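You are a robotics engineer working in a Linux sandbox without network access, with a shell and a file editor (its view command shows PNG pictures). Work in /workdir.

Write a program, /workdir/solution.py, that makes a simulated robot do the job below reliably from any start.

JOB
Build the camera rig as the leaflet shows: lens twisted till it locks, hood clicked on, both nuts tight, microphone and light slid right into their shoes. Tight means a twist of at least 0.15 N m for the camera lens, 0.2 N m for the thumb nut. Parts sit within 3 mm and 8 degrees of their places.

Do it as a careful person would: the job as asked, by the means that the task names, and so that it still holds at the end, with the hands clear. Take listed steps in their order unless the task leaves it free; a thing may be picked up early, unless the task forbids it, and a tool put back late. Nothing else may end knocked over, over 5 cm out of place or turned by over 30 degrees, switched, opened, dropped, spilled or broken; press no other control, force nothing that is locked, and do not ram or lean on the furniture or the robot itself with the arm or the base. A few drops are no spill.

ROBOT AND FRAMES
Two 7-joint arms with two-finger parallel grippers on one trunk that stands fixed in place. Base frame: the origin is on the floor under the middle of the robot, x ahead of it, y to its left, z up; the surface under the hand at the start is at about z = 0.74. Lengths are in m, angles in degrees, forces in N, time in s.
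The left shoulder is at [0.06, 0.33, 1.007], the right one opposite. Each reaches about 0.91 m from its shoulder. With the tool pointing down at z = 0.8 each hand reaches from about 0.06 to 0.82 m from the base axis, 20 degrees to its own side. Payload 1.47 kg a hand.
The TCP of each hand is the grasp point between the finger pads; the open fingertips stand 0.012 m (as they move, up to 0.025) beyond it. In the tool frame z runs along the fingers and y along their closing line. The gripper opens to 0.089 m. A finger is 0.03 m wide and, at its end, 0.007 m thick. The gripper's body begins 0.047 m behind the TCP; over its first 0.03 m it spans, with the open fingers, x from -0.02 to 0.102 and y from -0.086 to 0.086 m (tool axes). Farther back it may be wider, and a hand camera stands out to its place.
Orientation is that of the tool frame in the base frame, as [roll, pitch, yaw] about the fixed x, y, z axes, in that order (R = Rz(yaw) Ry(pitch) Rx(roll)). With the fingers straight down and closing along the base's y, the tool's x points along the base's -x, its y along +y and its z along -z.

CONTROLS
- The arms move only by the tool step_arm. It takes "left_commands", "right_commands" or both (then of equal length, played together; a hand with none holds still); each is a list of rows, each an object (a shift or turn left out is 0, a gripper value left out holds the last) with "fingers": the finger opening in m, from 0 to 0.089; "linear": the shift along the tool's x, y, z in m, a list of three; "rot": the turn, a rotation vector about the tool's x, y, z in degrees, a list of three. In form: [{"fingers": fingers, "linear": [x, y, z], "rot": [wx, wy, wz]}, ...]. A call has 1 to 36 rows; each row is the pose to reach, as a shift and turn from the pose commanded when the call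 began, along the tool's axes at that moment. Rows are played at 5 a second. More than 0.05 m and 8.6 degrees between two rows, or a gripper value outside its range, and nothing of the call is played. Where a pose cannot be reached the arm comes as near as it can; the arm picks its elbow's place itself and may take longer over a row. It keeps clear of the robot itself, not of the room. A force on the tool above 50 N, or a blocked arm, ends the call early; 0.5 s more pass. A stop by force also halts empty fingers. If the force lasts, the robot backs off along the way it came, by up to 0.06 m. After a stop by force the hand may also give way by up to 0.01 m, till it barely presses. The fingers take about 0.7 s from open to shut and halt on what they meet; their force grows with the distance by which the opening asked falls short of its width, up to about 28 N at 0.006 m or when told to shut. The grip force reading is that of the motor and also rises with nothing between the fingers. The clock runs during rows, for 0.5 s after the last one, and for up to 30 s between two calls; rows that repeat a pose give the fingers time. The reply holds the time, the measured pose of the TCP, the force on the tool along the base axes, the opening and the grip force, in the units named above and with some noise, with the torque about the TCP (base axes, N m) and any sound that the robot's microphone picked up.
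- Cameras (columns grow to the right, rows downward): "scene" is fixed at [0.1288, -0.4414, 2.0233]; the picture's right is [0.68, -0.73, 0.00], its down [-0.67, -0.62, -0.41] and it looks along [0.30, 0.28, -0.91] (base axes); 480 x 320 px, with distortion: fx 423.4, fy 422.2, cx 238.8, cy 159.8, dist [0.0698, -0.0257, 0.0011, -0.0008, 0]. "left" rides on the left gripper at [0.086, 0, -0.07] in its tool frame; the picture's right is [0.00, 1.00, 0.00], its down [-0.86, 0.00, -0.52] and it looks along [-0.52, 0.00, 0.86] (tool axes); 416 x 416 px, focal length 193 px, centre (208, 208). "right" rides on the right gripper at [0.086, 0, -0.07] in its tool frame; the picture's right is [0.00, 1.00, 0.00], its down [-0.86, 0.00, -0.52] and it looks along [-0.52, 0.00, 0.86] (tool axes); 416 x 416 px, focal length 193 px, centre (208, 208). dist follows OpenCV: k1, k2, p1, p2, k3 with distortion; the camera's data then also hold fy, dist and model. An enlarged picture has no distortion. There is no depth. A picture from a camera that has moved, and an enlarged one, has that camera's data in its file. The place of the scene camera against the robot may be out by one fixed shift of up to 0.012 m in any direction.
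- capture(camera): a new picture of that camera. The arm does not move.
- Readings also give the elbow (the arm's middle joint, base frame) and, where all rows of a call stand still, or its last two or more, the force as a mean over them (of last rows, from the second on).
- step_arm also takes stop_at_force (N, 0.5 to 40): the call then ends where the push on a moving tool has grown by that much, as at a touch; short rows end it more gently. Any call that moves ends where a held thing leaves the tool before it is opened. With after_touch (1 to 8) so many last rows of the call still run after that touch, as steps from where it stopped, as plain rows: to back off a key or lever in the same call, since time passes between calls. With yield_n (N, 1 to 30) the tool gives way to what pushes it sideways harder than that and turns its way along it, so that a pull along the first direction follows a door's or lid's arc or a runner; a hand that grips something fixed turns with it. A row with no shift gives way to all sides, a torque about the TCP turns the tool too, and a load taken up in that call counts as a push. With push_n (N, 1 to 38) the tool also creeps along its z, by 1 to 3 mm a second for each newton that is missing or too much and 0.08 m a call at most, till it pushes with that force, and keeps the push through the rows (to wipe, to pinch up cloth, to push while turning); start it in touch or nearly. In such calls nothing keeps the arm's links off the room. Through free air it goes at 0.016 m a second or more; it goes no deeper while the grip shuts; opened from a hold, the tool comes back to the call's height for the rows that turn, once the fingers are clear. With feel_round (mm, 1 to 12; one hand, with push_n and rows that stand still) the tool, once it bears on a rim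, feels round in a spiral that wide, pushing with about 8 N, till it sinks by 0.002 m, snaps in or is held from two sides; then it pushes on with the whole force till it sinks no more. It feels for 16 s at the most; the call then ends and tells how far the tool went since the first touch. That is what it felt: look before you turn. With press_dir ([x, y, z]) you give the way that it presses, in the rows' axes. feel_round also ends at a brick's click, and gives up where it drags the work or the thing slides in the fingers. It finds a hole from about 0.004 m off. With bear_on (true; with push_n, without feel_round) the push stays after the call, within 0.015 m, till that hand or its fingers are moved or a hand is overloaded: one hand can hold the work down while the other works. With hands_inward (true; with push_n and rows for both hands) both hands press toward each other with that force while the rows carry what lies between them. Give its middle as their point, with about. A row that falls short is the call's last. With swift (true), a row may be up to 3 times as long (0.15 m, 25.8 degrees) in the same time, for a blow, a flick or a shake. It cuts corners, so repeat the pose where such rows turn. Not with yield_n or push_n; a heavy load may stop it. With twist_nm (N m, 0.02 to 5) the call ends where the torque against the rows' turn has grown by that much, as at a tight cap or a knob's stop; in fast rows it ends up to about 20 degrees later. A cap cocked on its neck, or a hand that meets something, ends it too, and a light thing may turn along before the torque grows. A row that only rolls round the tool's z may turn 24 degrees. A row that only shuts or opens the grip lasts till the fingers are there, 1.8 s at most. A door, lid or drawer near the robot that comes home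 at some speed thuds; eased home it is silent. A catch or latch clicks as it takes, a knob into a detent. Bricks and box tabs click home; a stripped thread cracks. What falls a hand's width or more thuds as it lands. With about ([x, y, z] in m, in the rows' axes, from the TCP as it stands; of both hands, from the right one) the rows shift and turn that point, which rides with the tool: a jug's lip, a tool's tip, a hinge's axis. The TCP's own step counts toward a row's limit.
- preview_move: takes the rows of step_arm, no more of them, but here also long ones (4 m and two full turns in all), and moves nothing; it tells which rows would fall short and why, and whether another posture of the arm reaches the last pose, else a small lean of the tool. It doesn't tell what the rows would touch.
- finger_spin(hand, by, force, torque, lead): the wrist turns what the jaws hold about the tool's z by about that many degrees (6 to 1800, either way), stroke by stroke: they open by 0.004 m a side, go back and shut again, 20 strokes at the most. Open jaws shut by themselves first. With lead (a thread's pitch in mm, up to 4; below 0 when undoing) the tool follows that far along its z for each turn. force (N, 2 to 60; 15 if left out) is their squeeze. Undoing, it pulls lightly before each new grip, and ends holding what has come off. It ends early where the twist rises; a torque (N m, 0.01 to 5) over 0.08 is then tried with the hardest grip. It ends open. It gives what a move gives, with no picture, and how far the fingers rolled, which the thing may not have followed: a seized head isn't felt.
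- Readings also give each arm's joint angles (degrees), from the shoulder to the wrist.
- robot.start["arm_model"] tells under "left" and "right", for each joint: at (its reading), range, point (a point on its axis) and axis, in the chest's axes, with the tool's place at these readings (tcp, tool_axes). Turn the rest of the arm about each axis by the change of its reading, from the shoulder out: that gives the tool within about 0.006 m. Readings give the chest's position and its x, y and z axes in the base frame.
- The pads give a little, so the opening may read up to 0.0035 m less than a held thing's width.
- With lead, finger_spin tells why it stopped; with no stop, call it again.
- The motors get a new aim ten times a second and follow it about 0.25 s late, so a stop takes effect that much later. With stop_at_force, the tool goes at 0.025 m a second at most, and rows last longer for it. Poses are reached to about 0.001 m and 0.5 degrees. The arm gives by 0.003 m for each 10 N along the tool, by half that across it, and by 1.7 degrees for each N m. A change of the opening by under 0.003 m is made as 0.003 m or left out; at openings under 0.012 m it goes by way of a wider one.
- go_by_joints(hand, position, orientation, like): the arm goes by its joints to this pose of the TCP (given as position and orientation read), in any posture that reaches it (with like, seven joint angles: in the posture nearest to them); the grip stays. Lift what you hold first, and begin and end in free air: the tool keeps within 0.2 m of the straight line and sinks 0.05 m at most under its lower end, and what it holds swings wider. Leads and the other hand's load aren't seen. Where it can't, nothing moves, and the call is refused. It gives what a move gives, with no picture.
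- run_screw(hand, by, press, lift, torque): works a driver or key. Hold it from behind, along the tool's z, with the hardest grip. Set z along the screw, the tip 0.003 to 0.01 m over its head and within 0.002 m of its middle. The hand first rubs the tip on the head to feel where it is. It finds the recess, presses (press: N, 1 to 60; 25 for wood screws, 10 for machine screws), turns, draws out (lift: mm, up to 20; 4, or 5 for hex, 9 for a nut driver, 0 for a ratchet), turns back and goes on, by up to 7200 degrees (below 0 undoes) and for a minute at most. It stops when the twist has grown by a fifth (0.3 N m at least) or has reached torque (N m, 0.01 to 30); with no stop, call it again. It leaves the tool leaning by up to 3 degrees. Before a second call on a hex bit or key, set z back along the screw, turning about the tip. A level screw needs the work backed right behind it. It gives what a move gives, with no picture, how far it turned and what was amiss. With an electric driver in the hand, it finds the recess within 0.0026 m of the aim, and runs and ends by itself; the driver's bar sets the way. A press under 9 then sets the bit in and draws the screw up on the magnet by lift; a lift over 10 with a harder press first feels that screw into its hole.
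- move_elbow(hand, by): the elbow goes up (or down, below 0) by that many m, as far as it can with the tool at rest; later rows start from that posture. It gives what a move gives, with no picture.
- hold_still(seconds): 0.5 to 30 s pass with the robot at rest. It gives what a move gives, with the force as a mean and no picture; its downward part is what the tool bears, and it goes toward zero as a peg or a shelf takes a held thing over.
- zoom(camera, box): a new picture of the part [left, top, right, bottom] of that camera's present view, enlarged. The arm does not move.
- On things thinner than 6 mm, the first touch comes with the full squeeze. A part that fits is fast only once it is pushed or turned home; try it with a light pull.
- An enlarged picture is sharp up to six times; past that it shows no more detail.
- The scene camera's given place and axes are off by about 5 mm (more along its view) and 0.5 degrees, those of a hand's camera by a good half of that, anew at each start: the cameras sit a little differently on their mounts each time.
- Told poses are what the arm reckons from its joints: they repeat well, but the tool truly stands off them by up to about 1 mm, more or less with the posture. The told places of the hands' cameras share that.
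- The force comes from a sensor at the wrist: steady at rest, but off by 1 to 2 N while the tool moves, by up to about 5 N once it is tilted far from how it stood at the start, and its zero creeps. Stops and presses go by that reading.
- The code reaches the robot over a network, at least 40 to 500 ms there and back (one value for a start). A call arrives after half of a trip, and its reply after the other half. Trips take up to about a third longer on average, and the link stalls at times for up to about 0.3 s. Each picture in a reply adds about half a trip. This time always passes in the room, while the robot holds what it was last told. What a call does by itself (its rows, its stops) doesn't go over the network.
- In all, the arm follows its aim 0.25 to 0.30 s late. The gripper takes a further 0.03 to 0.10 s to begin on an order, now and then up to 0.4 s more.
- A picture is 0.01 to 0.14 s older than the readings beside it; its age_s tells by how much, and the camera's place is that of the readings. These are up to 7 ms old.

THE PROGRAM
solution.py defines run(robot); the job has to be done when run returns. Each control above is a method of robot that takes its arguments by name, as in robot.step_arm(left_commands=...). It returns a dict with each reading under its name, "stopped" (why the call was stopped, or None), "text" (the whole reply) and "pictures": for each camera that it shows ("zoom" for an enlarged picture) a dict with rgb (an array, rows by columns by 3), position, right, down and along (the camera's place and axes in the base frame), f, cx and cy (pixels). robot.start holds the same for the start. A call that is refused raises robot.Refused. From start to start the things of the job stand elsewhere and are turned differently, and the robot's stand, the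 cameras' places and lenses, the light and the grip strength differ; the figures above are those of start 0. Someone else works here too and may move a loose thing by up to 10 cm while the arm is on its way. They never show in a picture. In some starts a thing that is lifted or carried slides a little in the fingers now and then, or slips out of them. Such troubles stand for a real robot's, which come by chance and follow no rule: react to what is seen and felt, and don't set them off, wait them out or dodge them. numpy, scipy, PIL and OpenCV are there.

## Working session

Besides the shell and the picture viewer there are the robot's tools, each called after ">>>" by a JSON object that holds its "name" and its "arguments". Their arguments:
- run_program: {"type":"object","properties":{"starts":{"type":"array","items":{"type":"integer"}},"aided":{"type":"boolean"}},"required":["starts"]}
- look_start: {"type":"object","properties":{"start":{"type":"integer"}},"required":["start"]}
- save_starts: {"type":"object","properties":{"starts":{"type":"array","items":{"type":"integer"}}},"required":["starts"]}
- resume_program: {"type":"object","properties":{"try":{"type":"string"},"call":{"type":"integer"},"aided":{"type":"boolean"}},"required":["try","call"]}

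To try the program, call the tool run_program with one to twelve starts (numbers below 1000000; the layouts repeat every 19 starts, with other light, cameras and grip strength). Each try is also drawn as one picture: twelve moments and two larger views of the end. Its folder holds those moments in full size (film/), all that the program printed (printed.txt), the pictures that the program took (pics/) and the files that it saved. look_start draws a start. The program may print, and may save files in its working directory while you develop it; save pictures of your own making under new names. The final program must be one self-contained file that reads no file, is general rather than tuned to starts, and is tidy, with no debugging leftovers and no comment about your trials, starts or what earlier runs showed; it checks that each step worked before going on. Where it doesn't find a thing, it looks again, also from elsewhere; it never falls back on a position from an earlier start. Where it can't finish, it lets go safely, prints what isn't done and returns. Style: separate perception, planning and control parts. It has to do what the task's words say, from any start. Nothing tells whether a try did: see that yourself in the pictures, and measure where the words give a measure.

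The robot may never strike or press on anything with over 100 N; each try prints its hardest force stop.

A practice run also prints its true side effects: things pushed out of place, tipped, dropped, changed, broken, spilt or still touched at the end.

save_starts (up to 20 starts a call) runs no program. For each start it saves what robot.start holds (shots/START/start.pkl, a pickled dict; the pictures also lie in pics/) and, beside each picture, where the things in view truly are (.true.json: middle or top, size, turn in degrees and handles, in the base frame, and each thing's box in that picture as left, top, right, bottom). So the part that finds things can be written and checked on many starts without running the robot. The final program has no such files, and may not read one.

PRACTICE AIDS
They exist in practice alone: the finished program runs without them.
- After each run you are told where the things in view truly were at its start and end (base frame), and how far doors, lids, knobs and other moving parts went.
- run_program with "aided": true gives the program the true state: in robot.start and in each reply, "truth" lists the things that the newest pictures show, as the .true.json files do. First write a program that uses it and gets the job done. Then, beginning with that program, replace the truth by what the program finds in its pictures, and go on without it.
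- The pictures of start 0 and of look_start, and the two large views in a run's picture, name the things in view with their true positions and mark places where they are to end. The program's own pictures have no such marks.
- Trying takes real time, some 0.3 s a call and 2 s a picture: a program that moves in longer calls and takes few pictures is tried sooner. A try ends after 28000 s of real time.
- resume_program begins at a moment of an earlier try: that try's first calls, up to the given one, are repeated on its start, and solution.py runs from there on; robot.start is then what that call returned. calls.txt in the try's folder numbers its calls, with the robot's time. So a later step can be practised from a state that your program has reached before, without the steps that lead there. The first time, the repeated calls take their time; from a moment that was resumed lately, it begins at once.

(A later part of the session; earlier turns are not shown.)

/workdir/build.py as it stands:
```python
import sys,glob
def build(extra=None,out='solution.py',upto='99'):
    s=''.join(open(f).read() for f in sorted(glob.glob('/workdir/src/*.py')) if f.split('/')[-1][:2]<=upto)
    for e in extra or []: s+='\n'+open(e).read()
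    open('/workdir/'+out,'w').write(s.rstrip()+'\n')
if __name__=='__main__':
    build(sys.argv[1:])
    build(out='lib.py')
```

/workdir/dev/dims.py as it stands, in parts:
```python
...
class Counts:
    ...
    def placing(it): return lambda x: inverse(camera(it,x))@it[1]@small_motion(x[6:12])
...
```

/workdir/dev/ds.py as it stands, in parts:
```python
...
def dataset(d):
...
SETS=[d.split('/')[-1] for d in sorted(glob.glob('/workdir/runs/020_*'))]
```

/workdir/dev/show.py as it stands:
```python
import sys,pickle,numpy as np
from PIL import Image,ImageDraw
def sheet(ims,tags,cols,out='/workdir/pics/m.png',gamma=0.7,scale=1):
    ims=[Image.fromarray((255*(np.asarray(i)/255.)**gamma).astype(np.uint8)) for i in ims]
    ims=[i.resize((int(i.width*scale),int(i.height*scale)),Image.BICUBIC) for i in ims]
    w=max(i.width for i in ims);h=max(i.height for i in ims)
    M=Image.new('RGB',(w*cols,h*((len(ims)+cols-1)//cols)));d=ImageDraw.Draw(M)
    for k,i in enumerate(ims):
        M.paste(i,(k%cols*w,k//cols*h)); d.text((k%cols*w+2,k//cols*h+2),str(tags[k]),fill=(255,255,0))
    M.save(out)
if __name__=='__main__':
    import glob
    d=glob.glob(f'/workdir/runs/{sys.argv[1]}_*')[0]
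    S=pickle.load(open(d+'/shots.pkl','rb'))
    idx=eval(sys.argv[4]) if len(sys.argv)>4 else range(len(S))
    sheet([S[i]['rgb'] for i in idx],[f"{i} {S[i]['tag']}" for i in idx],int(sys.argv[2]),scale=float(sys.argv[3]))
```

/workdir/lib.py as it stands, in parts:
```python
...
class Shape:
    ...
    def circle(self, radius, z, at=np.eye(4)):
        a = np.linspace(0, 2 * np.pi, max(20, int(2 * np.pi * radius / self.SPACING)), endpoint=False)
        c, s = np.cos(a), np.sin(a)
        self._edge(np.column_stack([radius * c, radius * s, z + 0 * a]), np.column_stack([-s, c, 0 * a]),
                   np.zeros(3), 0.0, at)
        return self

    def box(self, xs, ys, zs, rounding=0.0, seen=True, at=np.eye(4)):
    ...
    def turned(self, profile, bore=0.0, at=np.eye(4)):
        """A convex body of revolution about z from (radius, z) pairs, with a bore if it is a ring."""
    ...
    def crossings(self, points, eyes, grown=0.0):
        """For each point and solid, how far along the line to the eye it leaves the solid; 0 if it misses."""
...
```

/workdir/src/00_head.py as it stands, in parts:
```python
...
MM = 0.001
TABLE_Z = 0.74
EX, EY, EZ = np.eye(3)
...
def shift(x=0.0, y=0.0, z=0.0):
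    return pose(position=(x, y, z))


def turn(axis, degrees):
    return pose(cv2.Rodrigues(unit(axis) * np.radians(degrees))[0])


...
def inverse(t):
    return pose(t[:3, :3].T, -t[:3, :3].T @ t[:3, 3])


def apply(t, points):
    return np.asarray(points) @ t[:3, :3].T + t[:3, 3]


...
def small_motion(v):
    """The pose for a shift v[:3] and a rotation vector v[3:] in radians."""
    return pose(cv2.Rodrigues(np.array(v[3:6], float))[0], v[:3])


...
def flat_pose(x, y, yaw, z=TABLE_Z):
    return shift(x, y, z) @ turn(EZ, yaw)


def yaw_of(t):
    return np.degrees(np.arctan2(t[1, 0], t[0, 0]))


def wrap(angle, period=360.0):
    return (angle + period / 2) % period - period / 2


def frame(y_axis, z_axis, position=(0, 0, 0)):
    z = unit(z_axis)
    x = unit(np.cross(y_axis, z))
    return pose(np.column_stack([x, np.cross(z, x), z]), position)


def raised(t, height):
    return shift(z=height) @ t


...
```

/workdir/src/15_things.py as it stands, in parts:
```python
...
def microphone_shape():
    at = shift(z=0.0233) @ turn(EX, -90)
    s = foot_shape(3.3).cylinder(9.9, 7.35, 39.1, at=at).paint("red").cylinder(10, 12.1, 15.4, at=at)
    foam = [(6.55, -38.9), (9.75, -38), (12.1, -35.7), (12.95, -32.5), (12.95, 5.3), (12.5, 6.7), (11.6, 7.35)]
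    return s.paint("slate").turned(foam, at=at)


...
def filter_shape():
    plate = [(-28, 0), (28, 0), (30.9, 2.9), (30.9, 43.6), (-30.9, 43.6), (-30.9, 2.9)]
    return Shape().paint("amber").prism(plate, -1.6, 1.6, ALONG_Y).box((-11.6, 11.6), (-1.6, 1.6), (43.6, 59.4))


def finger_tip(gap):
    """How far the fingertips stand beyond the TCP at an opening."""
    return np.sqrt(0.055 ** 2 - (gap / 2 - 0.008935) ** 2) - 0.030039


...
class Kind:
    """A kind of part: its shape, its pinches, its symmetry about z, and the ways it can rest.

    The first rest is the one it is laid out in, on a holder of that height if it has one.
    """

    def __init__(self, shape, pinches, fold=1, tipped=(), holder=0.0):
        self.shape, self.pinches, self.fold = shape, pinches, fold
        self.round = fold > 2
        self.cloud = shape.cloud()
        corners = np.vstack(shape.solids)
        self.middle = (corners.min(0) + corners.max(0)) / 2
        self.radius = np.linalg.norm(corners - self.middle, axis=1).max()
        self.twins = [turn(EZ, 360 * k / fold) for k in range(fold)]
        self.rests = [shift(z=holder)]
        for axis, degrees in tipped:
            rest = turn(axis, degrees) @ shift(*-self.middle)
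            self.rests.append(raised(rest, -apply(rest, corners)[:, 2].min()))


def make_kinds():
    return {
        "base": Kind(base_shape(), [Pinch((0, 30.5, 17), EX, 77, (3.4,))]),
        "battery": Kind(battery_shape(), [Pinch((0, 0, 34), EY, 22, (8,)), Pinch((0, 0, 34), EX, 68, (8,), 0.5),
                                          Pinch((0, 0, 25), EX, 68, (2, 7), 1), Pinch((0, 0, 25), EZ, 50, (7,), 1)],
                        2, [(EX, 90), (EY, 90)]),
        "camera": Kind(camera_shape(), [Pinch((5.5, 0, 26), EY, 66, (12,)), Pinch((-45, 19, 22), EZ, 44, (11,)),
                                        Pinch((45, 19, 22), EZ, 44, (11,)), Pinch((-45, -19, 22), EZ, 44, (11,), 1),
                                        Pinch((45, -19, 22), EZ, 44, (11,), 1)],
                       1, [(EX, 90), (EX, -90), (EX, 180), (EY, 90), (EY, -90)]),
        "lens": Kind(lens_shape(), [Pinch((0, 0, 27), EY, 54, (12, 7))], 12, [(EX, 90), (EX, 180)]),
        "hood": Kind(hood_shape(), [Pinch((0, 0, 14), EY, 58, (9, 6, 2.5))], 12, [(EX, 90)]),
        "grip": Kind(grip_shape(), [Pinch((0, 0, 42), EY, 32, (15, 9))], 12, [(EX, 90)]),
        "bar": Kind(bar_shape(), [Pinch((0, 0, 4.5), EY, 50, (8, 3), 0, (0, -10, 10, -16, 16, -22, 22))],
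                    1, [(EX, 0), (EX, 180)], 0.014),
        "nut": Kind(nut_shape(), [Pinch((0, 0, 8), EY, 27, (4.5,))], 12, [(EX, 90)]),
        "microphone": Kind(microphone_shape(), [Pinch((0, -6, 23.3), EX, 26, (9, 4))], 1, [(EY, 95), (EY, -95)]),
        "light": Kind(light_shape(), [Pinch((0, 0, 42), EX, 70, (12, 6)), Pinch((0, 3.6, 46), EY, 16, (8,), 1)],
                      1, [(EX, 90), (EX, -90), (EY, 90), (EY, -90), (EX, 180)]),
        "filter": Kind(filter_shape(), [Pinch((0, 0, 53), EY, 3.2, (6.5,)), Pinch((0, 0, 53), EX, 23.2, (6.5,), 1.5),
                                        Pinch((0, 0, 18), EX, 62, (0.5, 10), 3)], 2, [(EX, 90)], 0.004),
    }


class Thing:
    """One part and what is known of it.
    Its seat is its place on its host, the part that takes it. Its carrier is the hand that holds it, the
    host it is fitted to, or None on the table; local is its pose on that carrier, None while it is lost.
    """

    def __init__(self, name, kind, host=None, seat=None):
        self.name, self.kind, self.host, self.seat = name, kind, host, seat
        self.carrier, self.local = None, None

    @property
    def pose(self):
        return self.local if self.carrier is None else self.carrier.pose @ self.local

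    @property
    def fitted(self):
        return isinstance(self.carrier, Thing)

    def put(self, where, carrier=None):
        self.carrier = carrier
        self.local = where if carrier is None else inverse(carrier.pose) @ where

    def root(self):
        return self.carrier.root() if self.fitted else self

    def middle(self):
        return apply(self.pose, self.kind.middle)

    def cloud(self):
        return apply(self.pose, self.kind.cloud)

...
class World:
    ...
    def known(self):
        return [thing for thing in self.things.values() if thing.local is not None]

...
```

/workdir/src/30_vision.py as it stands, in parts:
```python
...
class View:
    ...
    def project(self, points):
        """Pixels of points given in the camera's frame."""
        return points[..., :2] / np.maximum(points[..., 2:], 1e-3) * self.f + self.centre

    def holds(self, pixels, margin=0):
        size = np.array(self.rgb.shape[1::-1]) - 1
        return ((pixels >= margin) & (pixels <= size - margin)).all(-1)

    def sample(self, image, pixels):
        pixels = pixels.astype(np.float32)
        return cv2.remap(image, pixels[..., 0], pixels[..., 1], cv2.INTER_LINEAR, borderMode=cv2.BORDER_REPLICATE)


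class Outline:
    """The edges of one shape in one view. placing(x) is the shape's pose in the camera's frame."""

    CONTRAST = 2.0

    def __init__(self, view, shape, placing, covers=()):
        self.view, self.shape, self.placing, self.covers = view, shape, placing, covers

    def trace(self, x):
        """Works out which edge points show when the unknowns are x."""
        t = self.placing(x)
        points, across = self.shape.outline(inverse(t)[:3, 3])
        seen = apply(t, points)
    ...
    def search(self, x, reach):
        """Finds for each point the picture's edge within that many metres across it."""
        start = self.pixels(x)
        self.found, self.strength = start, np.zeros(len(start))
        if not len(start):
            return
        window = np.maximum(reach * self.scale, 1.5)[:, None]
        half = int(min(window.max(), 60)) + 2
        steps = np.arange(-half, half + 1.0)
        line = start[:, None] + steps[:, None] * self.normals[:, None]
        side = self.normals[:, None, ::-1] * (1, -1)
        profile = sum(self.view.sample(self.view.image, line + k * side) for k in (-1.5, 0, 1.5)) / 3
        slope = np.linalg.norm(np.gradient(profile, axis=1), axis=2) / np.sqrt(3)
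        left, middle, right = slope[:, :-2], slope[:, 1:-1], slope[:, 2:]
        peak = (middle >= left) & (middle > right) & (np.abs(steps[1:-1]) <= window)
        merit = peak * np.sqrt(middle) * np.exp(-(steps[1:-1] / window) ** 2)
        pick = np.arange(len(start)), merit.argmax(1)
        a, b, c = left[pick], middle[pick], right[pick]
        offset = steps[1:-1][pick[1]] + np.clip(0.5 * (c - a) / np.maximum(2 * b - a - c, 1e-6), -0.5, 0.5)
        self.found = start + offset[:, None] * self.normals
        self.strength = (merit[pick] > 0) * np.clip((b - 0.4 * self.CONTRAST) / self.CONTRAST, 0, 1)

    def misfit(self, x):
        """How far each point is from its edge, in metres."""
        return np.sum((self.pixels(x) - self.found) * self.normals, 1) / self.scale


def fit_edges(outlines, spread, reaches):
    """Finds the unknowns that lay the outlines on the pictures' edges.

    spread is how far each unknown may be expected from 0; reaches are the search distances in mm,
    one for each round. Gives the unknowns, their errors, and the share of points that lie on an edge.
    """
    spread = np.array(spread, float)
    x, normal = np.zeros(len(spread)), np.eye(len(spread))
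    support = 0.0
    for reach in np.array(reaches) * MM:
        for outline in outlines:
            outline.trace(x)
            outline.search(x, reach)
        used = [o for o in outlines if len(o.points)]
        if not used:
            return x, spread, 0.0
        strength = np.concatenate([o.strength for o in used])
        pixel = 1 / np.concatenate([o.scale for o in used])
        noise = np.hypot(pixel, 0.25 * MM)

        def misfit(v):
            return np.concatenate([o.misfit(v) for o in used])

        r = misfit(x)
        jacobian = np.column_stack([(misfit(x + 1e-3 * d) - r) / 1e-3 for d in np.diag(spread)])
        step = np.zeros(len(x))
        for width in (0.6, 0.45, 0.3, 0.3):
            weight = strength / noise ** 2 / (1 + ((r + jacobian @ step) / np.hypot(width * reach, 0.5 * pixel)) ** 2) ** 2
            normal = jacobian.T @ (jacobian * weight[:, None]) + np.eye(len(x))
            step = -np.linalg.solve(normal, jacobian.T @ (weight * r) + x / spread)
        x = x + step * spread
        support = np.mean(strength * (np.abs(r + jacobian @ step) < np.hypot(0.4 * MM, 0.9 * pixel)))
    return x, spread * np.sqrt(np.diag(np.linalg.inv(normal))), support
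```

```bash
cd /workdir && python3 - <<'E'
p='src/15_things.py'; s=open(p).read()
s=s.replace('return s.paint("slate").turned(foam, at=at)','return s.paint("foam").turned(foam, at=at)')
open(p,'w').write(s)
E
cat > src/32_fit.py <<'E'


class Freedom:
    """How a thing may lie off its known pose: shifts in mm and turns in degrees, along and about some axes."""

    def __init__(self, thing, axes, shifts, turns):
        self.thing, self.axes = thing, axes
        self.spread = np.concatenate([np.multiply(shifts, MM), np.radians(turns)])

    @classmethod
    def resting(cls, thing, loose=1.0):
        axes = pose(position=thing.middle() * (1, 1, 0) + TABLE_Z * EZ)
        spin = 0 if thing.kind.round and abs(thing.pose[2, 2]) > 0.9 else 4 * loose
        lean = 2.0 if thing.name == "filter" or thing.pose[2, 2] < 0.9 else 0.15
        return cls(thing, axes, (5 * loose, 5 * loose, 0.5), (lean, lean, spin))

    @classmethod
    def seated(cls, thing, loose=1.0):
        lean = 0.15 if thing.name == "bar" else 0.5
        return cls(thing, thing.pose, [0.4 * loose] * 3, np.multiply((0.5, lean, 0 if thing.kind.round else lean), loose))

    @classmethod
    def held(cls, thing, loose=1.0):
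        return cls(thing, thing.carrier.pose, (1.5 * loose, 0.6, 1.5 * loose), (1, 2.5 * loose, 1))


def fit_things(views, freedoms, reaches, covers=(), calibrate=()):
    """Moves the things till their edges lie on those of the views; gives the share of points that do.

    A thing takes along what is fitted to it. Each view but the first may be off by the arm's own error.
    The cameras of the hands named under calibrate are fitted, too.
    """
    spreads = {f.thing: f.spread for f in freedoms}
    spreads.update({view: [0.4 * MM] * 3 + [0.0008] * 3 for view in views[1:]})
    spreads.update({hand: [2.5 * MM] * 3 + [0.006] * 3 for hand in calibrate})
    slots = {key: slice(6 * k, 6 * k + 6) for k, key in enumerate(spreads)}
    axes = {f.thing: (f.axes, inverse(f.axes)) for f in freedoms}

    def wobble(key, x):
        return small_motion(x[slots[key]]) if key in slots else np.eye(4)

    def motion(thing, x):
        own = axes[thing][0] @ wobble(thing, x) @ axes[thing][1] if thing in axes else np.eye(4)
        return motion(thing.carrier, x) @ own if thing.fitted else own

    def outline(view, thing):
        camera, at = view.camera, thing.pose
        others = view.grippers + [(t.kind.shape, t.pose) for t in covers if t is not thing]
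        keys = [view, view.hand, thing]
        while keys[-1].fitted:
            keys.append(keys[-1].carrier)
        return Outline(view, thing.kind.shape,
                       lambda x: inverse(camera @ wobble(view.hand, x) @ wobble(view, x)) @ motion(thing, x) @ at,
                       np.concatenate([np.r_[slots[key]] for key in keys if key in slots]),
                       [(shape, inverse(camera) @ where) for shape, where in others])

    outlines = {thing: [outline(view, thing) for view in views] for thing in axes}
    x = fit_edges(sum(outlines.values(), []), np.concatenate(list(spreads.values())), reaches)
    poses = {thing: motion(thing, x) @ thing.pose for thing in axes}
    for thing in sorted(poses, key=Thing.depth):
        thing.put(poses[thing], thing.carrier)
    for hand in calibrate:
        hand.flaw = hand.flaw @ wobble(hand, x)
    hits = {thing: np.concatenate([o.hits for o in group]) for thing, group in outlines.items()}
    return {thing: h.sum() / max(len(h), 25) for thing, h in hits.items()}
E
python3 - <<'E'
p='/workdir/src/30_vision.py'; s=open(p).read()
i=s.index('def fit_edges')
s=s[:i]+'''def fit_edges(outlines, spread, reaches):
    """Finds the unknowns that lay the outlines on the pictures' edges.

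    spread is how far each unknown may be expected from 0; reaches are the search distances in mm,
    one for each round.
    """
    x, traced = np.zeros(len(spread)), np.inf
    for reach in np.array(reaches) * MM:
        for outline in outlines:
            if reach < 0.6 * traced or reach > 3 * MM:
                outline.trace(x)
            outline.search(x, reach)
        traced = reach if reach < 0.6 * traced else traced
        used = [o for o in outlines if len(o.points)]
        if not used:
            break
        strength = np.concatenate([o.strength for o in used])
        pixel = 1 / np.concatenate([o.scale for o in used])
        r = np.concatenate([o.misfit(x) for o in used])
        jacobian = np.vstack([o.slopes(x, spread) for o in used])
        step = np.zeros(len(x))
        for width in (0.6, 0.45, 0.3, 0.3):
            outlier = (r + jacobian @ step) / np.hypot(width * reach, 0.5 * pixel)
            weight = strength / (pixel ** 2 + (0.25 * MM) ** 2) / (1 + outlier ** 2) ** 2
            normal = jacobian.T @ (jacobian * weight[:, None]) + np.eye(len(x))
            step = -np.linalg.solve(normal, jacobian.T @ (weight * r) + x / np.maximum(spread, 1e-12))
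        x = x + step * spread
        for o in used:
            o.hits = o.strength * (np.abs(o.misfit(x)) < np.hypot(0.4 * MM, 0.9 / o.scale))
    return x
'''
s=s.replace('''    """The edges of one shape in one view. placing(x) is the shape's pose in the camera's frame."""''','''    """The edges of one shape in one view.

    placing(x) is the shape's pose in the camera's frame; it depends on the unknowns x that are listed.
    """''')
s=s.replace('''placing, covers=()):
        self.view, self.shape, self.placing, self.covers = view, shape, placing, covers
''','''placing, unknowns, covers):
        self.view, self.shape, self.placing, self.unknowns, self.covers = view, shape, placing, unknowns, covers
''')
s=s.replace('''        self.found, self.strength = start, np.zeros(len(start))
''','''        self.found = start
        self.strength = self.hits = np.zeros(len(start))
''')
s=s.replace('''self.normals, 1) / self.scale

''','''self.normals, 1) / self.scale

    def slopes(self, x, spread):
        """How the misfits change with each unknown, counted in its spread."""
        here, slopes = self.misfit(x), np.zeros((len(self.points), len(x)))
        for k in self.unknowns[spread[self.unknowns] > 0]:
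            slopes[:, k] = (self.misfit(x + 1e-3 * spread * (np.arange(len(x)) == k)) - here) / 1e-3
        return slopes

''')
s=s.replace('''    def sample(self, image, pixels):''','''    def open_pixels(self):
        """Which pixels show the room and not a gripper."""
        mask = np.ones(self.rgb.shape[:2], np.uint8)
        for shape, at in self.grippers:
            for solid in shape.solids:
                corners = apply(inverse(self.told) @ at, solid)
                if corners[:, 2].min() > 0.01:
                    cv2.fillConvexPoly(mask, cv2.convexHull(self.project(corners).astype(np.int32)), 0)
        mask[int(self.centre[1] + 0.7 * self.f):] = 0
        return cv2.erode(mask, np.ones((11, 11), np.uint8))

    def homography(self, plane):
        """Takes the coordinates (u, v, 1) of a plane, given by its two steps and its origin, to pixels."""
        camera = self.camera
        lens = np.array([[self.f, 0, self.centre[0]], [0, self.f, self.centre[1]], [0, 0, 1]])
        return lens @ camera[:3, :3].T @ np.column_stack([plane[0], plane[1], plane[2] - camera[:3, 3]])

    def sample(self, image, pixels):''')
open(p,'w').write(s)
p='/workdir/src/15_things.py'; s=open(p).read()
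s=s.replace('''    def root(self):
        return self.carrier.root() if self.fitted else self
''','''    def depth(self):
        return self.carrier.depth() + 1 if self.fitted else 0
''')
open(p,'w').write(s)
E
cat > src/34_find.py <<'E'


# ======================================================================================
# Perception: finding things on the table
# ======================================================================================

# Spans of brightness, redness and blueness of each paint, as logarithms against the table's colour.
PAINTS = {
    "table": ((-0.3, 0.25), (-0.03, 0.04), (-0.05, 0.025)),
    "dark": ((-4, -0.75), (-0.06, 0.08), (-0.06, 0.07)),
    "slate": ((-0.85, -0.28), (-0.08, 0.0), (0.055, 0.15)),
    "foam": ((-1.2, -0.55), (-0.06, 0.02), (0.0, 0.09)),
    "metal": ((-0.8, 0.8), (-0.06, 0.01), (0.02, 0.1)),
    "panel": ((-1.2, -0.4), (-0.02, 0.1), (-0.2, 0.0)),
    "glass": ((-1.5, -0.6), (-0.8, -0.15), (0.12, 0.34)),
    "blue": ((-1.2, 0.0), (-0.6, -0.08), (0.2, 0.8)),
    "red": ((-1.6, 0.1), (0.25, 1.6), (-0.1, 0.1)),
    "wood": ((-1.3, -0.1), (0.18, 0.35), (-0.45, -0.15)),
    "amber": ((-1.1, 0.0), (0.34, 0.65), (-1.4, -0.4)),
}


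def paint_maps(view):
    """For each paint, how well each pixel matches it, from 0 to 1."""
    rgb = cv2.GaussianBlur(view.rgb.astype(np.float32), (0, 0), 0.8) + 8
    pixels = rgb[view.open_pixels() > 0]
    grey = pixels[np.ptp(pixels, axis=1) < 0.2 * pixels.mean(1)]
    table = np.median(grey[grey.mean(1) > 0.7 * np.percentile(grey.mean(1), 97)], 0) if len(grey) else 170
    rgb = rgb / np.float32(table)
    features = np.log(np.dstack([rgb.mean(2), rgb[..., 0] / rgb[..., 1], rgb[..., 2] / rgb[..., 1]]))
    maps = []
    for spans in np.float32(list(PAINTS.values())):
        excess = (features - np.clip(features, spans[:, 0], spans[:, 1])) / np.float32((0.12, 0.04, 0.022))
        maps.append(np.exp(-0.5 * np.sum(excess ** 2, 2)))
    return maps


class Chart:
    """The space over the table in cells, coloured from several views.

    Layer 0 tells whether some view sees bare table through the cell, the others how many see each paint.
    """

    CELL, STOREY, STOREYS = 2.5 * MM, 5 * MM, 16
    CORNER, SIZE = np.array([0.12, -0.76]), (400, 520)

    def __init__(self, views):
        self.views = views
        pictures = []
        for view in views:
            seen = view.open_pixels().astype(np.float32)
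            layers = [m * seen for m in paint_maps(view)] + [seen]
            pictures.append([np.uint8(255 * np.dstack(layers[k:k + 4])) for k in range(0, 12, 4)])
        self.cells = np.zeros((len(PAINTS), self.STOREYS, *self.SIZE), np.uint8)
        for k in range(self.STOREYS):
            plane = self.CELL * EY, self.CELL * EX, np.array([*self.CORNER, TABLE_Z + k * self.STOREY])
            total = np.zeros((3, *self.SIZE, 4), np.uint16)
            for view, picture in zip(views, pictures):
                warped = [cv2.warpPerspective(p, view.homography(plane), self.SIZE[::-1],
                                              flags=cv2.INTER_LINEAR | cv2.WARP_INVERSE_MAP) for p in picture]
                total += warped
                np.maximum(self.cells[0, k], warped[0][..., 0], out=self.cells[0, k])
            total = np.moveaxis(total, 3, 1).reshape(12, *self.SIZE).astype(np.float32)
            self.cells[1:, k] = 255 * total[1:-1] / np.maximum(total[-1], 300)

    def bare(self):
        """Which cells of the table's top are seen to be bare."""
        return self.cells[0, 0] > 128

    def stencil(self, kind, rest):
        """Points just under a resting thing's top with their paints, and points round it (paint 0)."""
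        n = int(kind.radius / (2 * MM)) + 6
        xy = np.stack(np.meshgrid(*[np.arange(-n, n + 1) * 2 * MM] * 2, indexing="ij"), -1)
        feet = np.column_stack([xy.reshape(-1, 2) + apply(rest, kind.middle)[:2], np.full(xy.size // 2, -MM)])
        crossed = kind.shape.crossings(apply(inverse(rest), feet), apply(inverse(rest), feet + 0.2 * EZ))
        top = 0.2 * crossed.max(1).reshape(xy.shape[:2])
        paint = np.array([list(PAINTS).index(p) for p in kind.shape.paints])[crossed.argmax(1)].reshape(top.shape)
        away, nearest = ndimage.distance_transform_edt(top == 0, return_indices=True)
        depth = 0.7 if len(set(kind.shape.paints)) == 1 else 0.93
        groups = [(0, (away >= 2.5) & (away <= 4), depth * top[tuple(nearest)])]
        for p in np.unique(paint[top > 0]):
            area = (top > 0) & (paint == p)
            core = ndimage.binary_erosion(area)
            groups.append((p, core if core.sum() > 0.3 * area.sum() else area, depth * top))
        rows = []
        for p, area, z in groups:
            points = np.column_stack([xy[area], z[area], np.full(area.sum(), p)])
            count = min(len(points), 40 if p == 0 else int(np.clip(3 * len(points) ** 0.4, 4, 50)))
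            rows.append(np.random.default_rng(0).permutation(points)[:count])
        return np.vstack(rows)

    def matches(self, kind, rest, count):
        """The places where a thing resting that way fits the colours best, as (score, pose)."""
        stencil, edge = self.stencil(kind, rest), 52
        storeys = np.clip(np.round(stencil[:, 2] / self.STOREY), 0, self.STOREYS - 1).astype(int)
        paints, (rows, columns) = stencil[:, 3].astype(int), np.array(self.SIZE) - 2 * edge
        upright = abs(rest[2, 2]) > 0.9
        period = 180 if kind.round or (kind.fold == 2 and upright) else 360
        turns = 1 if kind.round and upright else int(max(24, kind.radius / (1.6 * MM)) * period / 360)
        found = []
        for yaw in np.arange(turns) * period / turns:
            steps = np.clip(np.round(stencil[:, :2] @ turn(EZ, yaw)[:2, :2].T / self.CELL) + edge, 0, 2 * edge)
            sums = np.zeros((2, rows, columns), np.uint16)
            for paint, storey, (i, j) in zip(paints, storeys, steps.astype(int)):
                sums[min(paint, 1)] += self.cells[paint, storey, i:i + rows, j:j + columns]
            score = sums[0].astype(np.float32) * sums[1] / (255 ** 2 * np.sum(paints == 0) * np.sum(paints > 0))
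            for _ in range(count):
                cell = np.array(np.unravel_index(score.argmax(), score.shape))
                found.append((score.max(), self.CORNER + (cell + edge) * self.CELL, yaw))
                score[max(cell[0] - 10, 0):cell[0] + 11, max(cell[1] - 10, 0):cell[1] + 11] = 0
        best = []
        for score, xy, yaw in sorted(found, key=lambda f: -f[0]):
            if all(np.linalg.norm(xy - b[1]) > 0.02 or abs(wrap(yaw - b[2], period)) > 50 for b in best):
                best.append((score, xy, yaw))
                if len(best) == count:
                    break
        centring = shift(*-apply(rest, kind.middle)[:2]) @ rest
        return [(score, flat_pose(*xy, yaw) @ centring) for score, xy, yaw in best]

    def nearest_views(self, point, count):
        seeing = []
        for view in self.views:
            seen = apply(inverse(view.camera), point)
            if view.holds(view.project(seen), 12) and view.open_pixels()[tuple(view.project(seen)[::-1].astype(int))]:
                seeing.append((np.linalg.norm(seen) / view.f, view))
        return [view for _, view in sorted(seeing, key=lambda s: s[0])[:count]]

    def find(self, thing, others, rests):
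        """Looks for a thing apart from the others; gives the best merit and pose."""
        taken = cKDTree(np.vstack([t.cloud() for t in others] + [np.zeros((1, 3))]))
        candidates = [(score * (1 if rest is thing.kind.rests[0] else 0.9), where)
                      for rest in rests for score, where in self.matches(thing.kind, rest, 6)
                      if np.mean(taken.query(apply(where, thing.kind.cloud[::5]))[0] < 4 * MM) < 0.2]
        candidates.sort(key=lambda c: -c[0])
        trial, best = Thing(thing.name, thing.kind), (0.0, None)
        for score, where in candidates[:6]:
            trial.put(where)
            views = self.nearest_views(trial.middle(), 4)
            if views and score > max(0.6 * candidates[0][0], 0.15):
                support = fit_things(views, [Freedom.resting(trial)], (7, 5, 3, 2, 2), others)[trial]
                best = max(best, (score * support, trial.pose), key=lambda b: b[0])
                self.log.append((round(float(score),2), round(float(support),2), trial.pose))
        return best
E
python3 build.py
cat > dev/tf.py <<'E'
from ds import *
def err(t,P,T):
    best=None
    for o in T.known():
        if o.kind.fold!=t.kind.fold or o.name.split()[-1]!=t.name.split()[-1]: continue
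        d=(apply(P,t.kind.middle)-o.middle())*1000
        a=0 if t.kind.round else wrap(yaw_of(P)-yaw_of(o.pose),360/t.kind.fold)
        if best is None or np.linalg.norm(d)<np.linalg.norm(best[0]): best=(d,a)
    return best
if __name__=='__main__':
  for d in (sys.argv[1:] or SETS):
    W,V,T=dataset(d); t0=time.time()
    C=Chart([v for v in V if v.tag=='survey']); print(d,'chart',round(time.time()-t0,1))
    for t in sorted(W.things.values(),key=lambda t:-t.kind.radius):
        C.log=[]; t0=time.time()
        m,P=C.find(t,W.known(),t.kind.rests[:1])
        if P is None: print('  ',t.name,'none'); continue
        t.put(P); e=err(t,P,T)
        print('   %-10s %.2f %s %.0f t%.1f'%(t.name,m,e[0].round(),e[1],time.time()-t0),[(a,b,'*' if np.linalg.norm(err(t,p,T)[0])<8 and abs(err(t,p,T)[1])<10 else '') for a,b,p in C.log])
E
cd dev && python3 tf.py 020_start5 020_start2
```

```text
020_start5 chart 1.5
   base       0.69 [ 1. -2.  0.] 0 t0.8 [(0.88, 0.78, '*'), (0.65, 0.16, ''), (0.6, 0.11, ''), (0.59, 0.21, ''), (0.58, 0.14, ''), (0.53, 0.16, '')]
   bar        0.69 [ 0. -2.  0.] -0 t0.4 [(0.96, 0.72, '*'), (0.95, 0.39, ''), (0.78, 0.27, ''), (0.78, 0.24, ''), (0.77, 0.39, ''), (0.74, 0.31, '')]
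   camera     0.65 [ 1. -2. -0.] 0 t0.5 [(0.88, 0.73, '*'), (0.8, 0.32, ''), (0.69, 0.32, ''), (0.68, 0.19, ''), (0.67, 0.16, ''), (0.67, 0.27, '')]
   light      0.77 [-1. -2.  1.] 1 t0.3 [(0.94, 0.81, '*'), (0.91, 0.38, ''), (0.74, 0.18, ''), (0.73, 0.38, ''), (0.73, 0.29, ''), (0.68, 0.35, '')]
   microphone 0.82 [ 2. -2. -1.] -0 t0.2 [(0.92, 0.89, '*'), (0.61, 0.3, ''), (0.6, 0.27, ''), (0.59, 0.38, ''), (0.57, 0.43, '')]
   battery    0.25 [-1.  5.  0.] -11 t0.1 [(0.7, 0.35, ''), (0.65, 0.16, ''), (0.52, 0.17, ''), (0.51, 0.17, ''), (0.5, 0.31, ''), (0.46, 0.14, '')]
   filter     0.14 [ 4. -5.  0.] -13 t0.2 [(0.4, 0.32, ''), (0.34, 0.33, ''), (0.29, 0.49, ''), (0.27, 0.26, ''), (0.26, 0.28, ''), (0.25, 0.21, '')]
   left grip  0.85 [-0. -2.  0.] 0 t0.1 [(0.95, 0.89, '*'), (0.92, 0.9, '*'), (0.59, 0.25, '')]
   right grip 0.83 [ 1. -1. -0.] 0 t0.1 [(0.92, 0.9, '*'), (0.59, 0.25, '')]
   lens       0.54 [-1. -2. -0.] 0 t0.1 [(0.76, 0.71, '*')]
   hood       0.75 [ 0. -2.  0.] 0 t0.0 [(0.93, 0.8, '*')]
   left nut   0.90 [ 2. -2. -0.] 0 t0.1 [(0.99, 0.91, '*'), (0.78, 0.89, '*')]
   right nut  0.69 [ 2. -2. -0.] 0 t0.0 [(0.78, 0.89, '*')]
020_start2 chart 1.5
   base       0.66 [-1. -1.  1.] 0 t0.7 [(0.88, 0.75, '*'), (0.65, 0.25, ''), (0.61, 0.11, ''), (0.57, 0.1, '')]
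   bar        0.70 [-2. -2.  0.] -0 t0.5 [(0.95, 0.74, '*'), (0.92, 0.39, ''), (0.78, 0.27, ''), (0.76, 0.38, ''), (0.76, 0.3, ''), (0.75, 0.26, '')]
   camera     0.57 [-2. -1.  1.] 0 t0.6 [(0.88, 0.65, '*'), (0.78, 0.35, ''), (0.69, 0.27, ''), (0.65, 0.24, ''), (0.6, 0.18, ''), (0.59, 0.13, '')]
   light      0.66 [ 1. -2.  0.] 1 t0.3 [(0.96, 0.68, '*'), (0.88, 0.55, ''), (0.8, 0.3, ''), (0.78, 0.34, ''), (0.74, 0.44, ''), (0.71, 0.28, '')]
   microphone 0.68 [-1. -0.  0.] 1 t0.3 [(0.85, 0.8, '*'), (0.59, 0.34, ''), (0.57, 0.4, ''), (0.55, 0.26, ''), (0.54, 0.51, '')]
   battery    0.74 [-1. -0.  1.] -0 t0.2 [(0.83, 0.89, '*'), (0.61, 0.14, ''), (0.57, 0.15, ''), (0.55, 0.22, ''), (0.52, 0.15, '')]
   filter     0.16 [ 0. 11.  0.] 1 t0.2 [(0.27, 0.6, ''), (0.22, 0.21, ''), (0.21, 0.49, ''), (0.2, 0.31, ''), (0.18, 0.27, ''), (0.18, 0.32, '')]
   left grip  0.80 [-0.  0.  1.] 0 t0.1 [(0.94, 0.85, '*'), (0.61, 0.3, ''), (0.56, 0.23, '')]
   right grip 0.48 [-2. -1.  1.] 0 t0.2 [(0.61, 0.3, ''), (0.56, 0.23, ''), (0.55, 0.87, '*'), (0.51, 0.27, ''), (0.49, 0.27, '')]
   lens       0.53 [-2. -0. -0.] 0 t0.1 [(0.76, 0.69, '*')]
   hood       0.52 [-1.  0. -0.] 0 t0.1 [(0.84, 0.61, '*')]
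   left nut   0.91 [-1. -0.  0.] 0 t0.1 [(0.99, 0.92, '*'), (0.91, 0.94, '*')]
   right nut  0.85 [-1.  0.  0.] 0 t0.0 [(0.91, 0.94, '*')]
```

```bash
cd /workdir/dev && cat > crop.py <<'E'
from ds import *
ims=[];tags=[]
for d,n in (('020_start5','filter'),('020_start2','filter'),('020_start11','filter'),('020_start5','battery')):
    W,V,T=dataset(d); t=T.things[n]; C=Chart.__new__(Chart); C.views=[v for v in V if v.tag=='survey']
    vs=C.nearest_views(t.middle(),4)
    for v in (vs+vs)[:4]:
        u=v.project(apply(inverse(v.camera),t.middle())); M=paint_maps(v)
        p=list(PAINTS).index(t.kind.shape.paints[0])
        for im in (v.rgb,np.uint8(255*np.dstack([M[p],M[0],M[9]]))):
            ims.append(cv2.resize(cv2.getRectSubPix(im,(70,70),tuple(map(float,u))),None,fx=2.6,fy=2.6,interpolation=cv2.INTER_CUBIC)); tags.append(d[4:])
sheet(ims,tags,8,gamma=1)
E
python3 crop.py
```

```text
(no output)
```

View /workdir/pics/m.png

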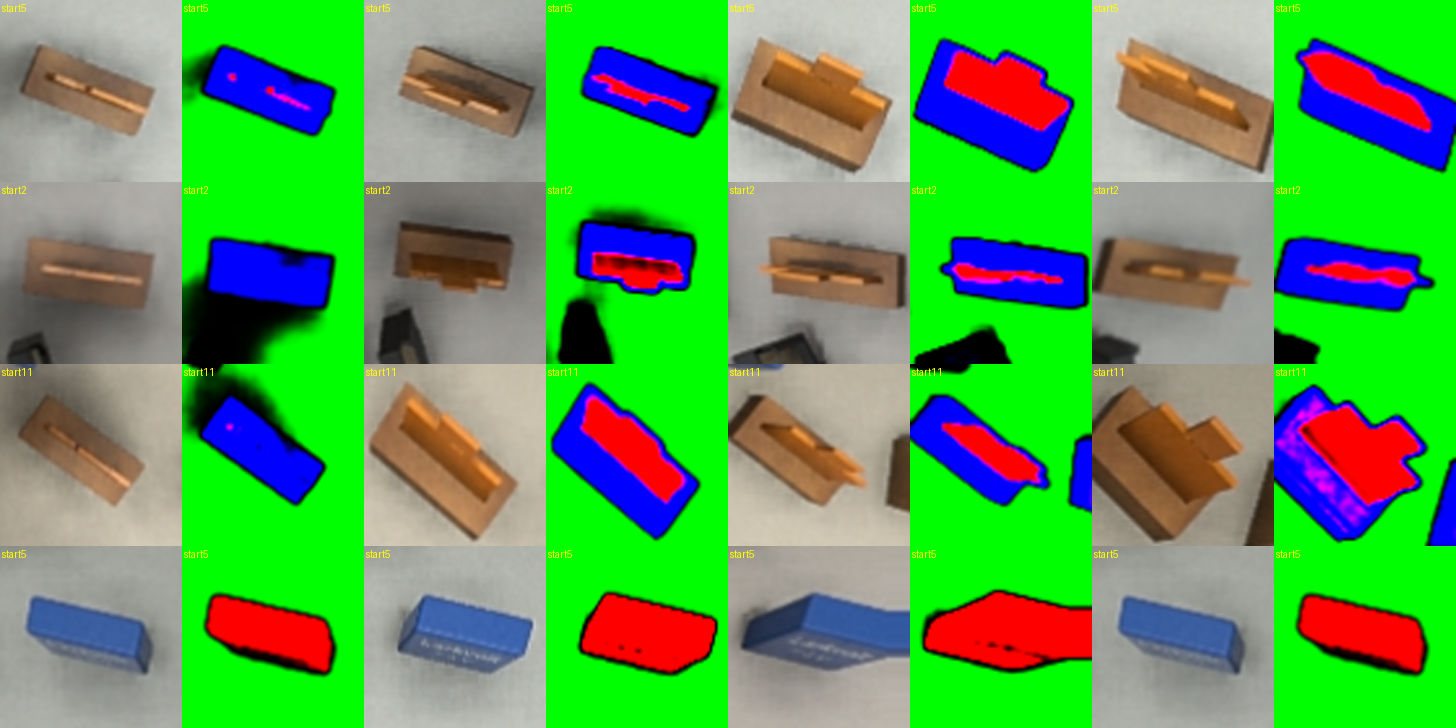

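```bash
cd /workdir && python3 - <<'E'
p='src/34_find.py'; s=open(p).read()
i=s.index('    def stencil(self'); j=s.index('    def matches(self')
s=s[:i]+'''    @staticmethod
    def stencil(kind, rest):
        """Points in a resting thing that show its paints from above, and points round it (paint 0)."""
        shape, dice = kind.shape_at(rest), np.random.default_rng(0)
        n = int(kind.radius / (2 * MM)) + 6
        xy = np.stack(np.meshgrid(*[np.arange(-n, n + 1) * 2 * MM] * 2, indexing="ij"), -1)
        feet = np.column_stack([xy.reshape(-1, 2) + apply(rest, kind.middle)[:2], np.full(xy.size // 2, -MM)])
        tops = 0.2 * shape.crossings(apply(inverse(rest), feet), apply(inverse(rest), feet + 0.2 * EZ))
        tops = np.sort(tops).reshape(*xy.shape[:2], -1), tops.argmax(1).reshape(xy.shape[:2])
        top, paint = tops[0][..., -1], np.array([list(PAINTS).index(p) for p in shape.paints])[tops[1]]
        low = np.full(top.shape, 0.9) if len(set(kind.shape.paints)) > 1 else np.full(top.shape, 0.1 + 0.4 * (shape is not kind.shape))
        away, nearest = ndimage.distance_transform_edt(top == 0, return_indices=True)
        groups = [(0, (away >= 2.5) & (away <= 4), 0.85 * top[tuple(nearest)])]
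        for p in np.unique(paint[top > 0]):
            area = (top > 0) & (paint == p)
            core = ndimage.binary_erosion(area)
            groups.append((p, core if core.sum() > 0.3 * area.sum() else area, dice.uniform(low, 0.95) * top))
        rows = []
        for p, area, z in groups:
            count = 40 if p == 0 else int(np.clip(5 * area.sum() ** 0.4, 4, 60))
            rows.append(dice.permutation(np.column_stack([xy[area], z[area], np.full(area.sum(), p)]))[:count])
        return np.vstack(rows)

'''+s[j:]
s=s.replace('''        tops = np.sort(tops).reshape(*xy.shape[:2], -1), tops.argmax(1).reshape(xy.shape[:2])
        top, paint = tops[0][..., -1], np.array([list(PAINTS).index(p) for p in shape.paints])[tops[1]]
        low = np.full(top.shape, 0.9) if len(set(kind.shape.paints)) > 1 else np.full(top.shape, 0.1 + 0.4 * (shape is not kind.shape))
''','''        top = tops.max(1).reshape(xy.shape[:2])
        paint = np.array([list(PAINTS).index(p) for p in shape.paints])[tops.argmax(1)].reshape(top.shape)
        low = 0.9 if len(set(kind.shape.paints)) > 1 else 0.1 if shape is kind.shape else 0.5
''').replace("dice.uniform(low, 0.95) * top","dice.uniform(low, 0.95, top.shape) * top").replace("max(24, kind.radius","max(36, kind.radius")
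s+='''

def stereo_points(views):
    """Points on whatever stands over the table, matched between each view and its neighbours."""
    heights = TABLE_Z + np.arange(-0.012, 0.25, 0.006)
    greys = {view: view.image.mean(2) - 170 for view in views}
    masks = {view: view.open_pixels() for view in views}
    points = []

    def local(image):
        return cv2.blur(image, (9, 9))

    for view in views:
        a, size = greys[view], view.rgb.shape[1::-1]
        mean, variance = local(a), local(a * a) - local(a) ** 2
        partners = sorted(views, key=lambda v: np.linalg.norm(v.camera[:3, 3] - view.camera[:3, 3]))[1:5]
        likeness = []
        for z in heights:
            back = np.linalg.inv(view.homography((EX, EY, z * EZ)))
            scores = []
            for partner in partners:
                b, seen = (cv2.warpPerspective(image, partner.homography((EX, EY, z * EZ)) @ back, size,
                                               flags=cv2.INTER_LINEAR | cv2.WARP_INVERSE_MAP)
                           for image in (greys[partner], masks[partner]))
                match = (local(a * b) - mean * local(b)) / np.sqrt((variance + 3) * (local(b * b) - local(b) ** 2 + 3))
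                scores.append((match * seen)[::3, ::3])
            likeness.append(np.sort(scores, 0)[-3:].mean(0))
        likeness = np.array(likeness)
        best = likeness.argmax(0)
        rival = np.where(np.abs(np.arange(len(heights))[:, None, None] - best) > 3, likeness, 0).max(0)
        rows, columns = np.nonzero((likeness.max(0) > np.maximum(0.7, rival + 0.12)) & (masks[view][::3, ::3] > 0))
        rays = np.column_stack([(3 * np.column_stack([columns, rows]) - view.centre) / view.f, np.ones(len(rows))])
        rays, eye = rays @ view.camera[:3, :3].T, view.camera[:3, 3]
        points.append(eye + rays * ((heights[best[rows, columns]] - eye[2]) / rays[:, 2])[:, None])
    sources = np.concatenate([np.full(len(p), k) for k, p in enumerate(points)])
    points = np.vstack(points)
    keep = points[:, 2] > TABLE_Z + 0.01
    points, sources = points[keep], sources[keep]
    tree = cKDTree(points)
    confirmed = [len(near) > 5 and len(set(sources[near])) > 1 for near in tree.query_ball_point(points, 7 * MM)]
    return points[np.array(confirmed, bool)]
'''
open(p,'w').write(s)
p='src/15_things.py'; s=open(p).read()
s=s.replace('''def finger_tip(gap):''','''def filter_in_block_shape():
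    return filter_shape().paint("wood").box((-42, 42), (-18, 18), (-4, 14), seen=False)


def finger_tip(gap):''')
s=s.replace('''    The first rest is the one it is laid out in, on a holder of that height if it has one.
    """

    def __init__(self, shape, pinches, fold=1, tipped=(), holder=0.0):
        self.shape, self.pinches, self.fold = shape, pinches, fold
''','''    The first rest is the one it is laid out in: raised by its holder, if it has one, which may hide some of it.
    """

    def __init__(self, shape, pinches, fold=1, tipped=(), holder=0.0, with_holder=None):
        self.shape, self.pinches, self.fold, self.with_holder = shape, pinches, fold, with_holder
''')
s=s.replace('''            self.rests.append(raised(rest, -apply(rest, corners)[:, 2].min()))
''','''            self.rests.append(raised(rest, -apply(rest, corners)[:, 2].min()))

    def shape_at(self, resting):
        return self.with_holder if self.with_holder and resting[2, 2] > 0.9 else self.shape
''')
s=s.replace("2, [(EX, 90)], 0.004),","2, [(EX, 90)], 0.004, filter_in_block_shape()),")
s=s.replace('''    def put(self, where''','''    @property
    def shape(self):
        return self.kind.shape if self.carrier else self.kind.shape_at(self.local)

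    def put(self, where''')
open(p,'w').write(s)
p='src/32_fit.py'; s=open(p).read()
s=s.replace("t.kind.shape, t.pose","t.shape, t.pose").replace("thing.kind.shape,","thing.shape,")
open(p,'w').write(s)
E
python3 build.py
cat > dev/tf2.py <<'E'
from tf import *
import matplotlib; 
E
cat > dev/tf2.py <<'E'
from tf import *
ims=[]
for d in (sys.argv[1:] or SETS):
    W,V,T=dataset(d); t0=time.time()
    S=[v for v in V if v.tag=='survey']
    C=Chart(S); out=[]
    for t in sorted(W.things.values(),key=lambda t:-t.kind.radius):
        C.log=[]
        m,P=C.find(t,W.known(),t.kind.rests[:1])
        if P is None: out.append(t.name+' none'); continue
        t.put(P); e=err(t,P,T)
        good=[a*b for a,b,p in C.log if np.linalg.norm(err(t,p,T)[0])<8 and abs(err(t,p,T)[1])<10]
        bad=[a*b for a,b,p in C.log if not(np.linalg.norm(err(t,p,T)[0])<8 and abs(err(t,p,T)[1])<10)]
        if max(good+[0])<1.6*max(bad+[0.25]): out.append('%s %.2f/%.2f'%(t.name,max(good+[0]),max(bad+[0])))
    t1=time.time(); P=stereo_points(S)
    K=np.vstack([t.cloud() for t in W.known()]); P=P[cKDTree(K).query(P)[0]>0.008]
    print(d,round(t1-t0,1),round(time.time()-t1,1),len(P),out)
    im=np.where(C.bare()[...,None],200,90).astype(np.uint8).repeat(3,2)
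    for p in K:
        i,j=((p[:2]-C.CORNER)/C.CELL).astype(int); im[i,j]=0
    for p in P[np.argsort(P[:,2])]:
        i,j=((p[:2]-C.CORNER)/C.CELL).astype(int)
        c=cv2.applyColorMap(np.uint8([[np.clip((p[2]-0.74)/0.2*255,0,255)]]),cv2.COLORMAP_JET)[0,0][::-1]
        cv2.circle(im,(int(j),int(i)),1,tuple(map(int,c)),-1)
    ims.append(im[::-1,::-1][:350,60:])
sheet(ims[:9],SETS,3,gamma=1)
E
cd dev && python3 tf2.py
```

```text
020_start11 3.7 4.6 629 ['bar 0.75/0.47', 'light 0.70/0.49']
020_start12 4.5 5.0 580 ['camera 0.58/0.42', 'microphone 0.00/0.75', 'filter 0.28/0.18', 'left nut 0.00/0.95', 'right nut 0.00/0.92']
020_start14 4.3 5.2 364 ['light 0.75/0.48']
020_start16 3.9 4.8 384 ['light 0.76/0.51']
020_start18 3.8 4.5 779 ['light 0.65/0.51']
020_start2 4.1 4.3 592 []
020_start3 3.8 4.6 623 ['light 0.62/0.40']
020_start5 3.7 4.7 867 []
020_start6 3.7 4.3 833 ['bar 0.76/0.50']
020_start9 3.6 4.3 332 ['light 0.62/0.46']
```

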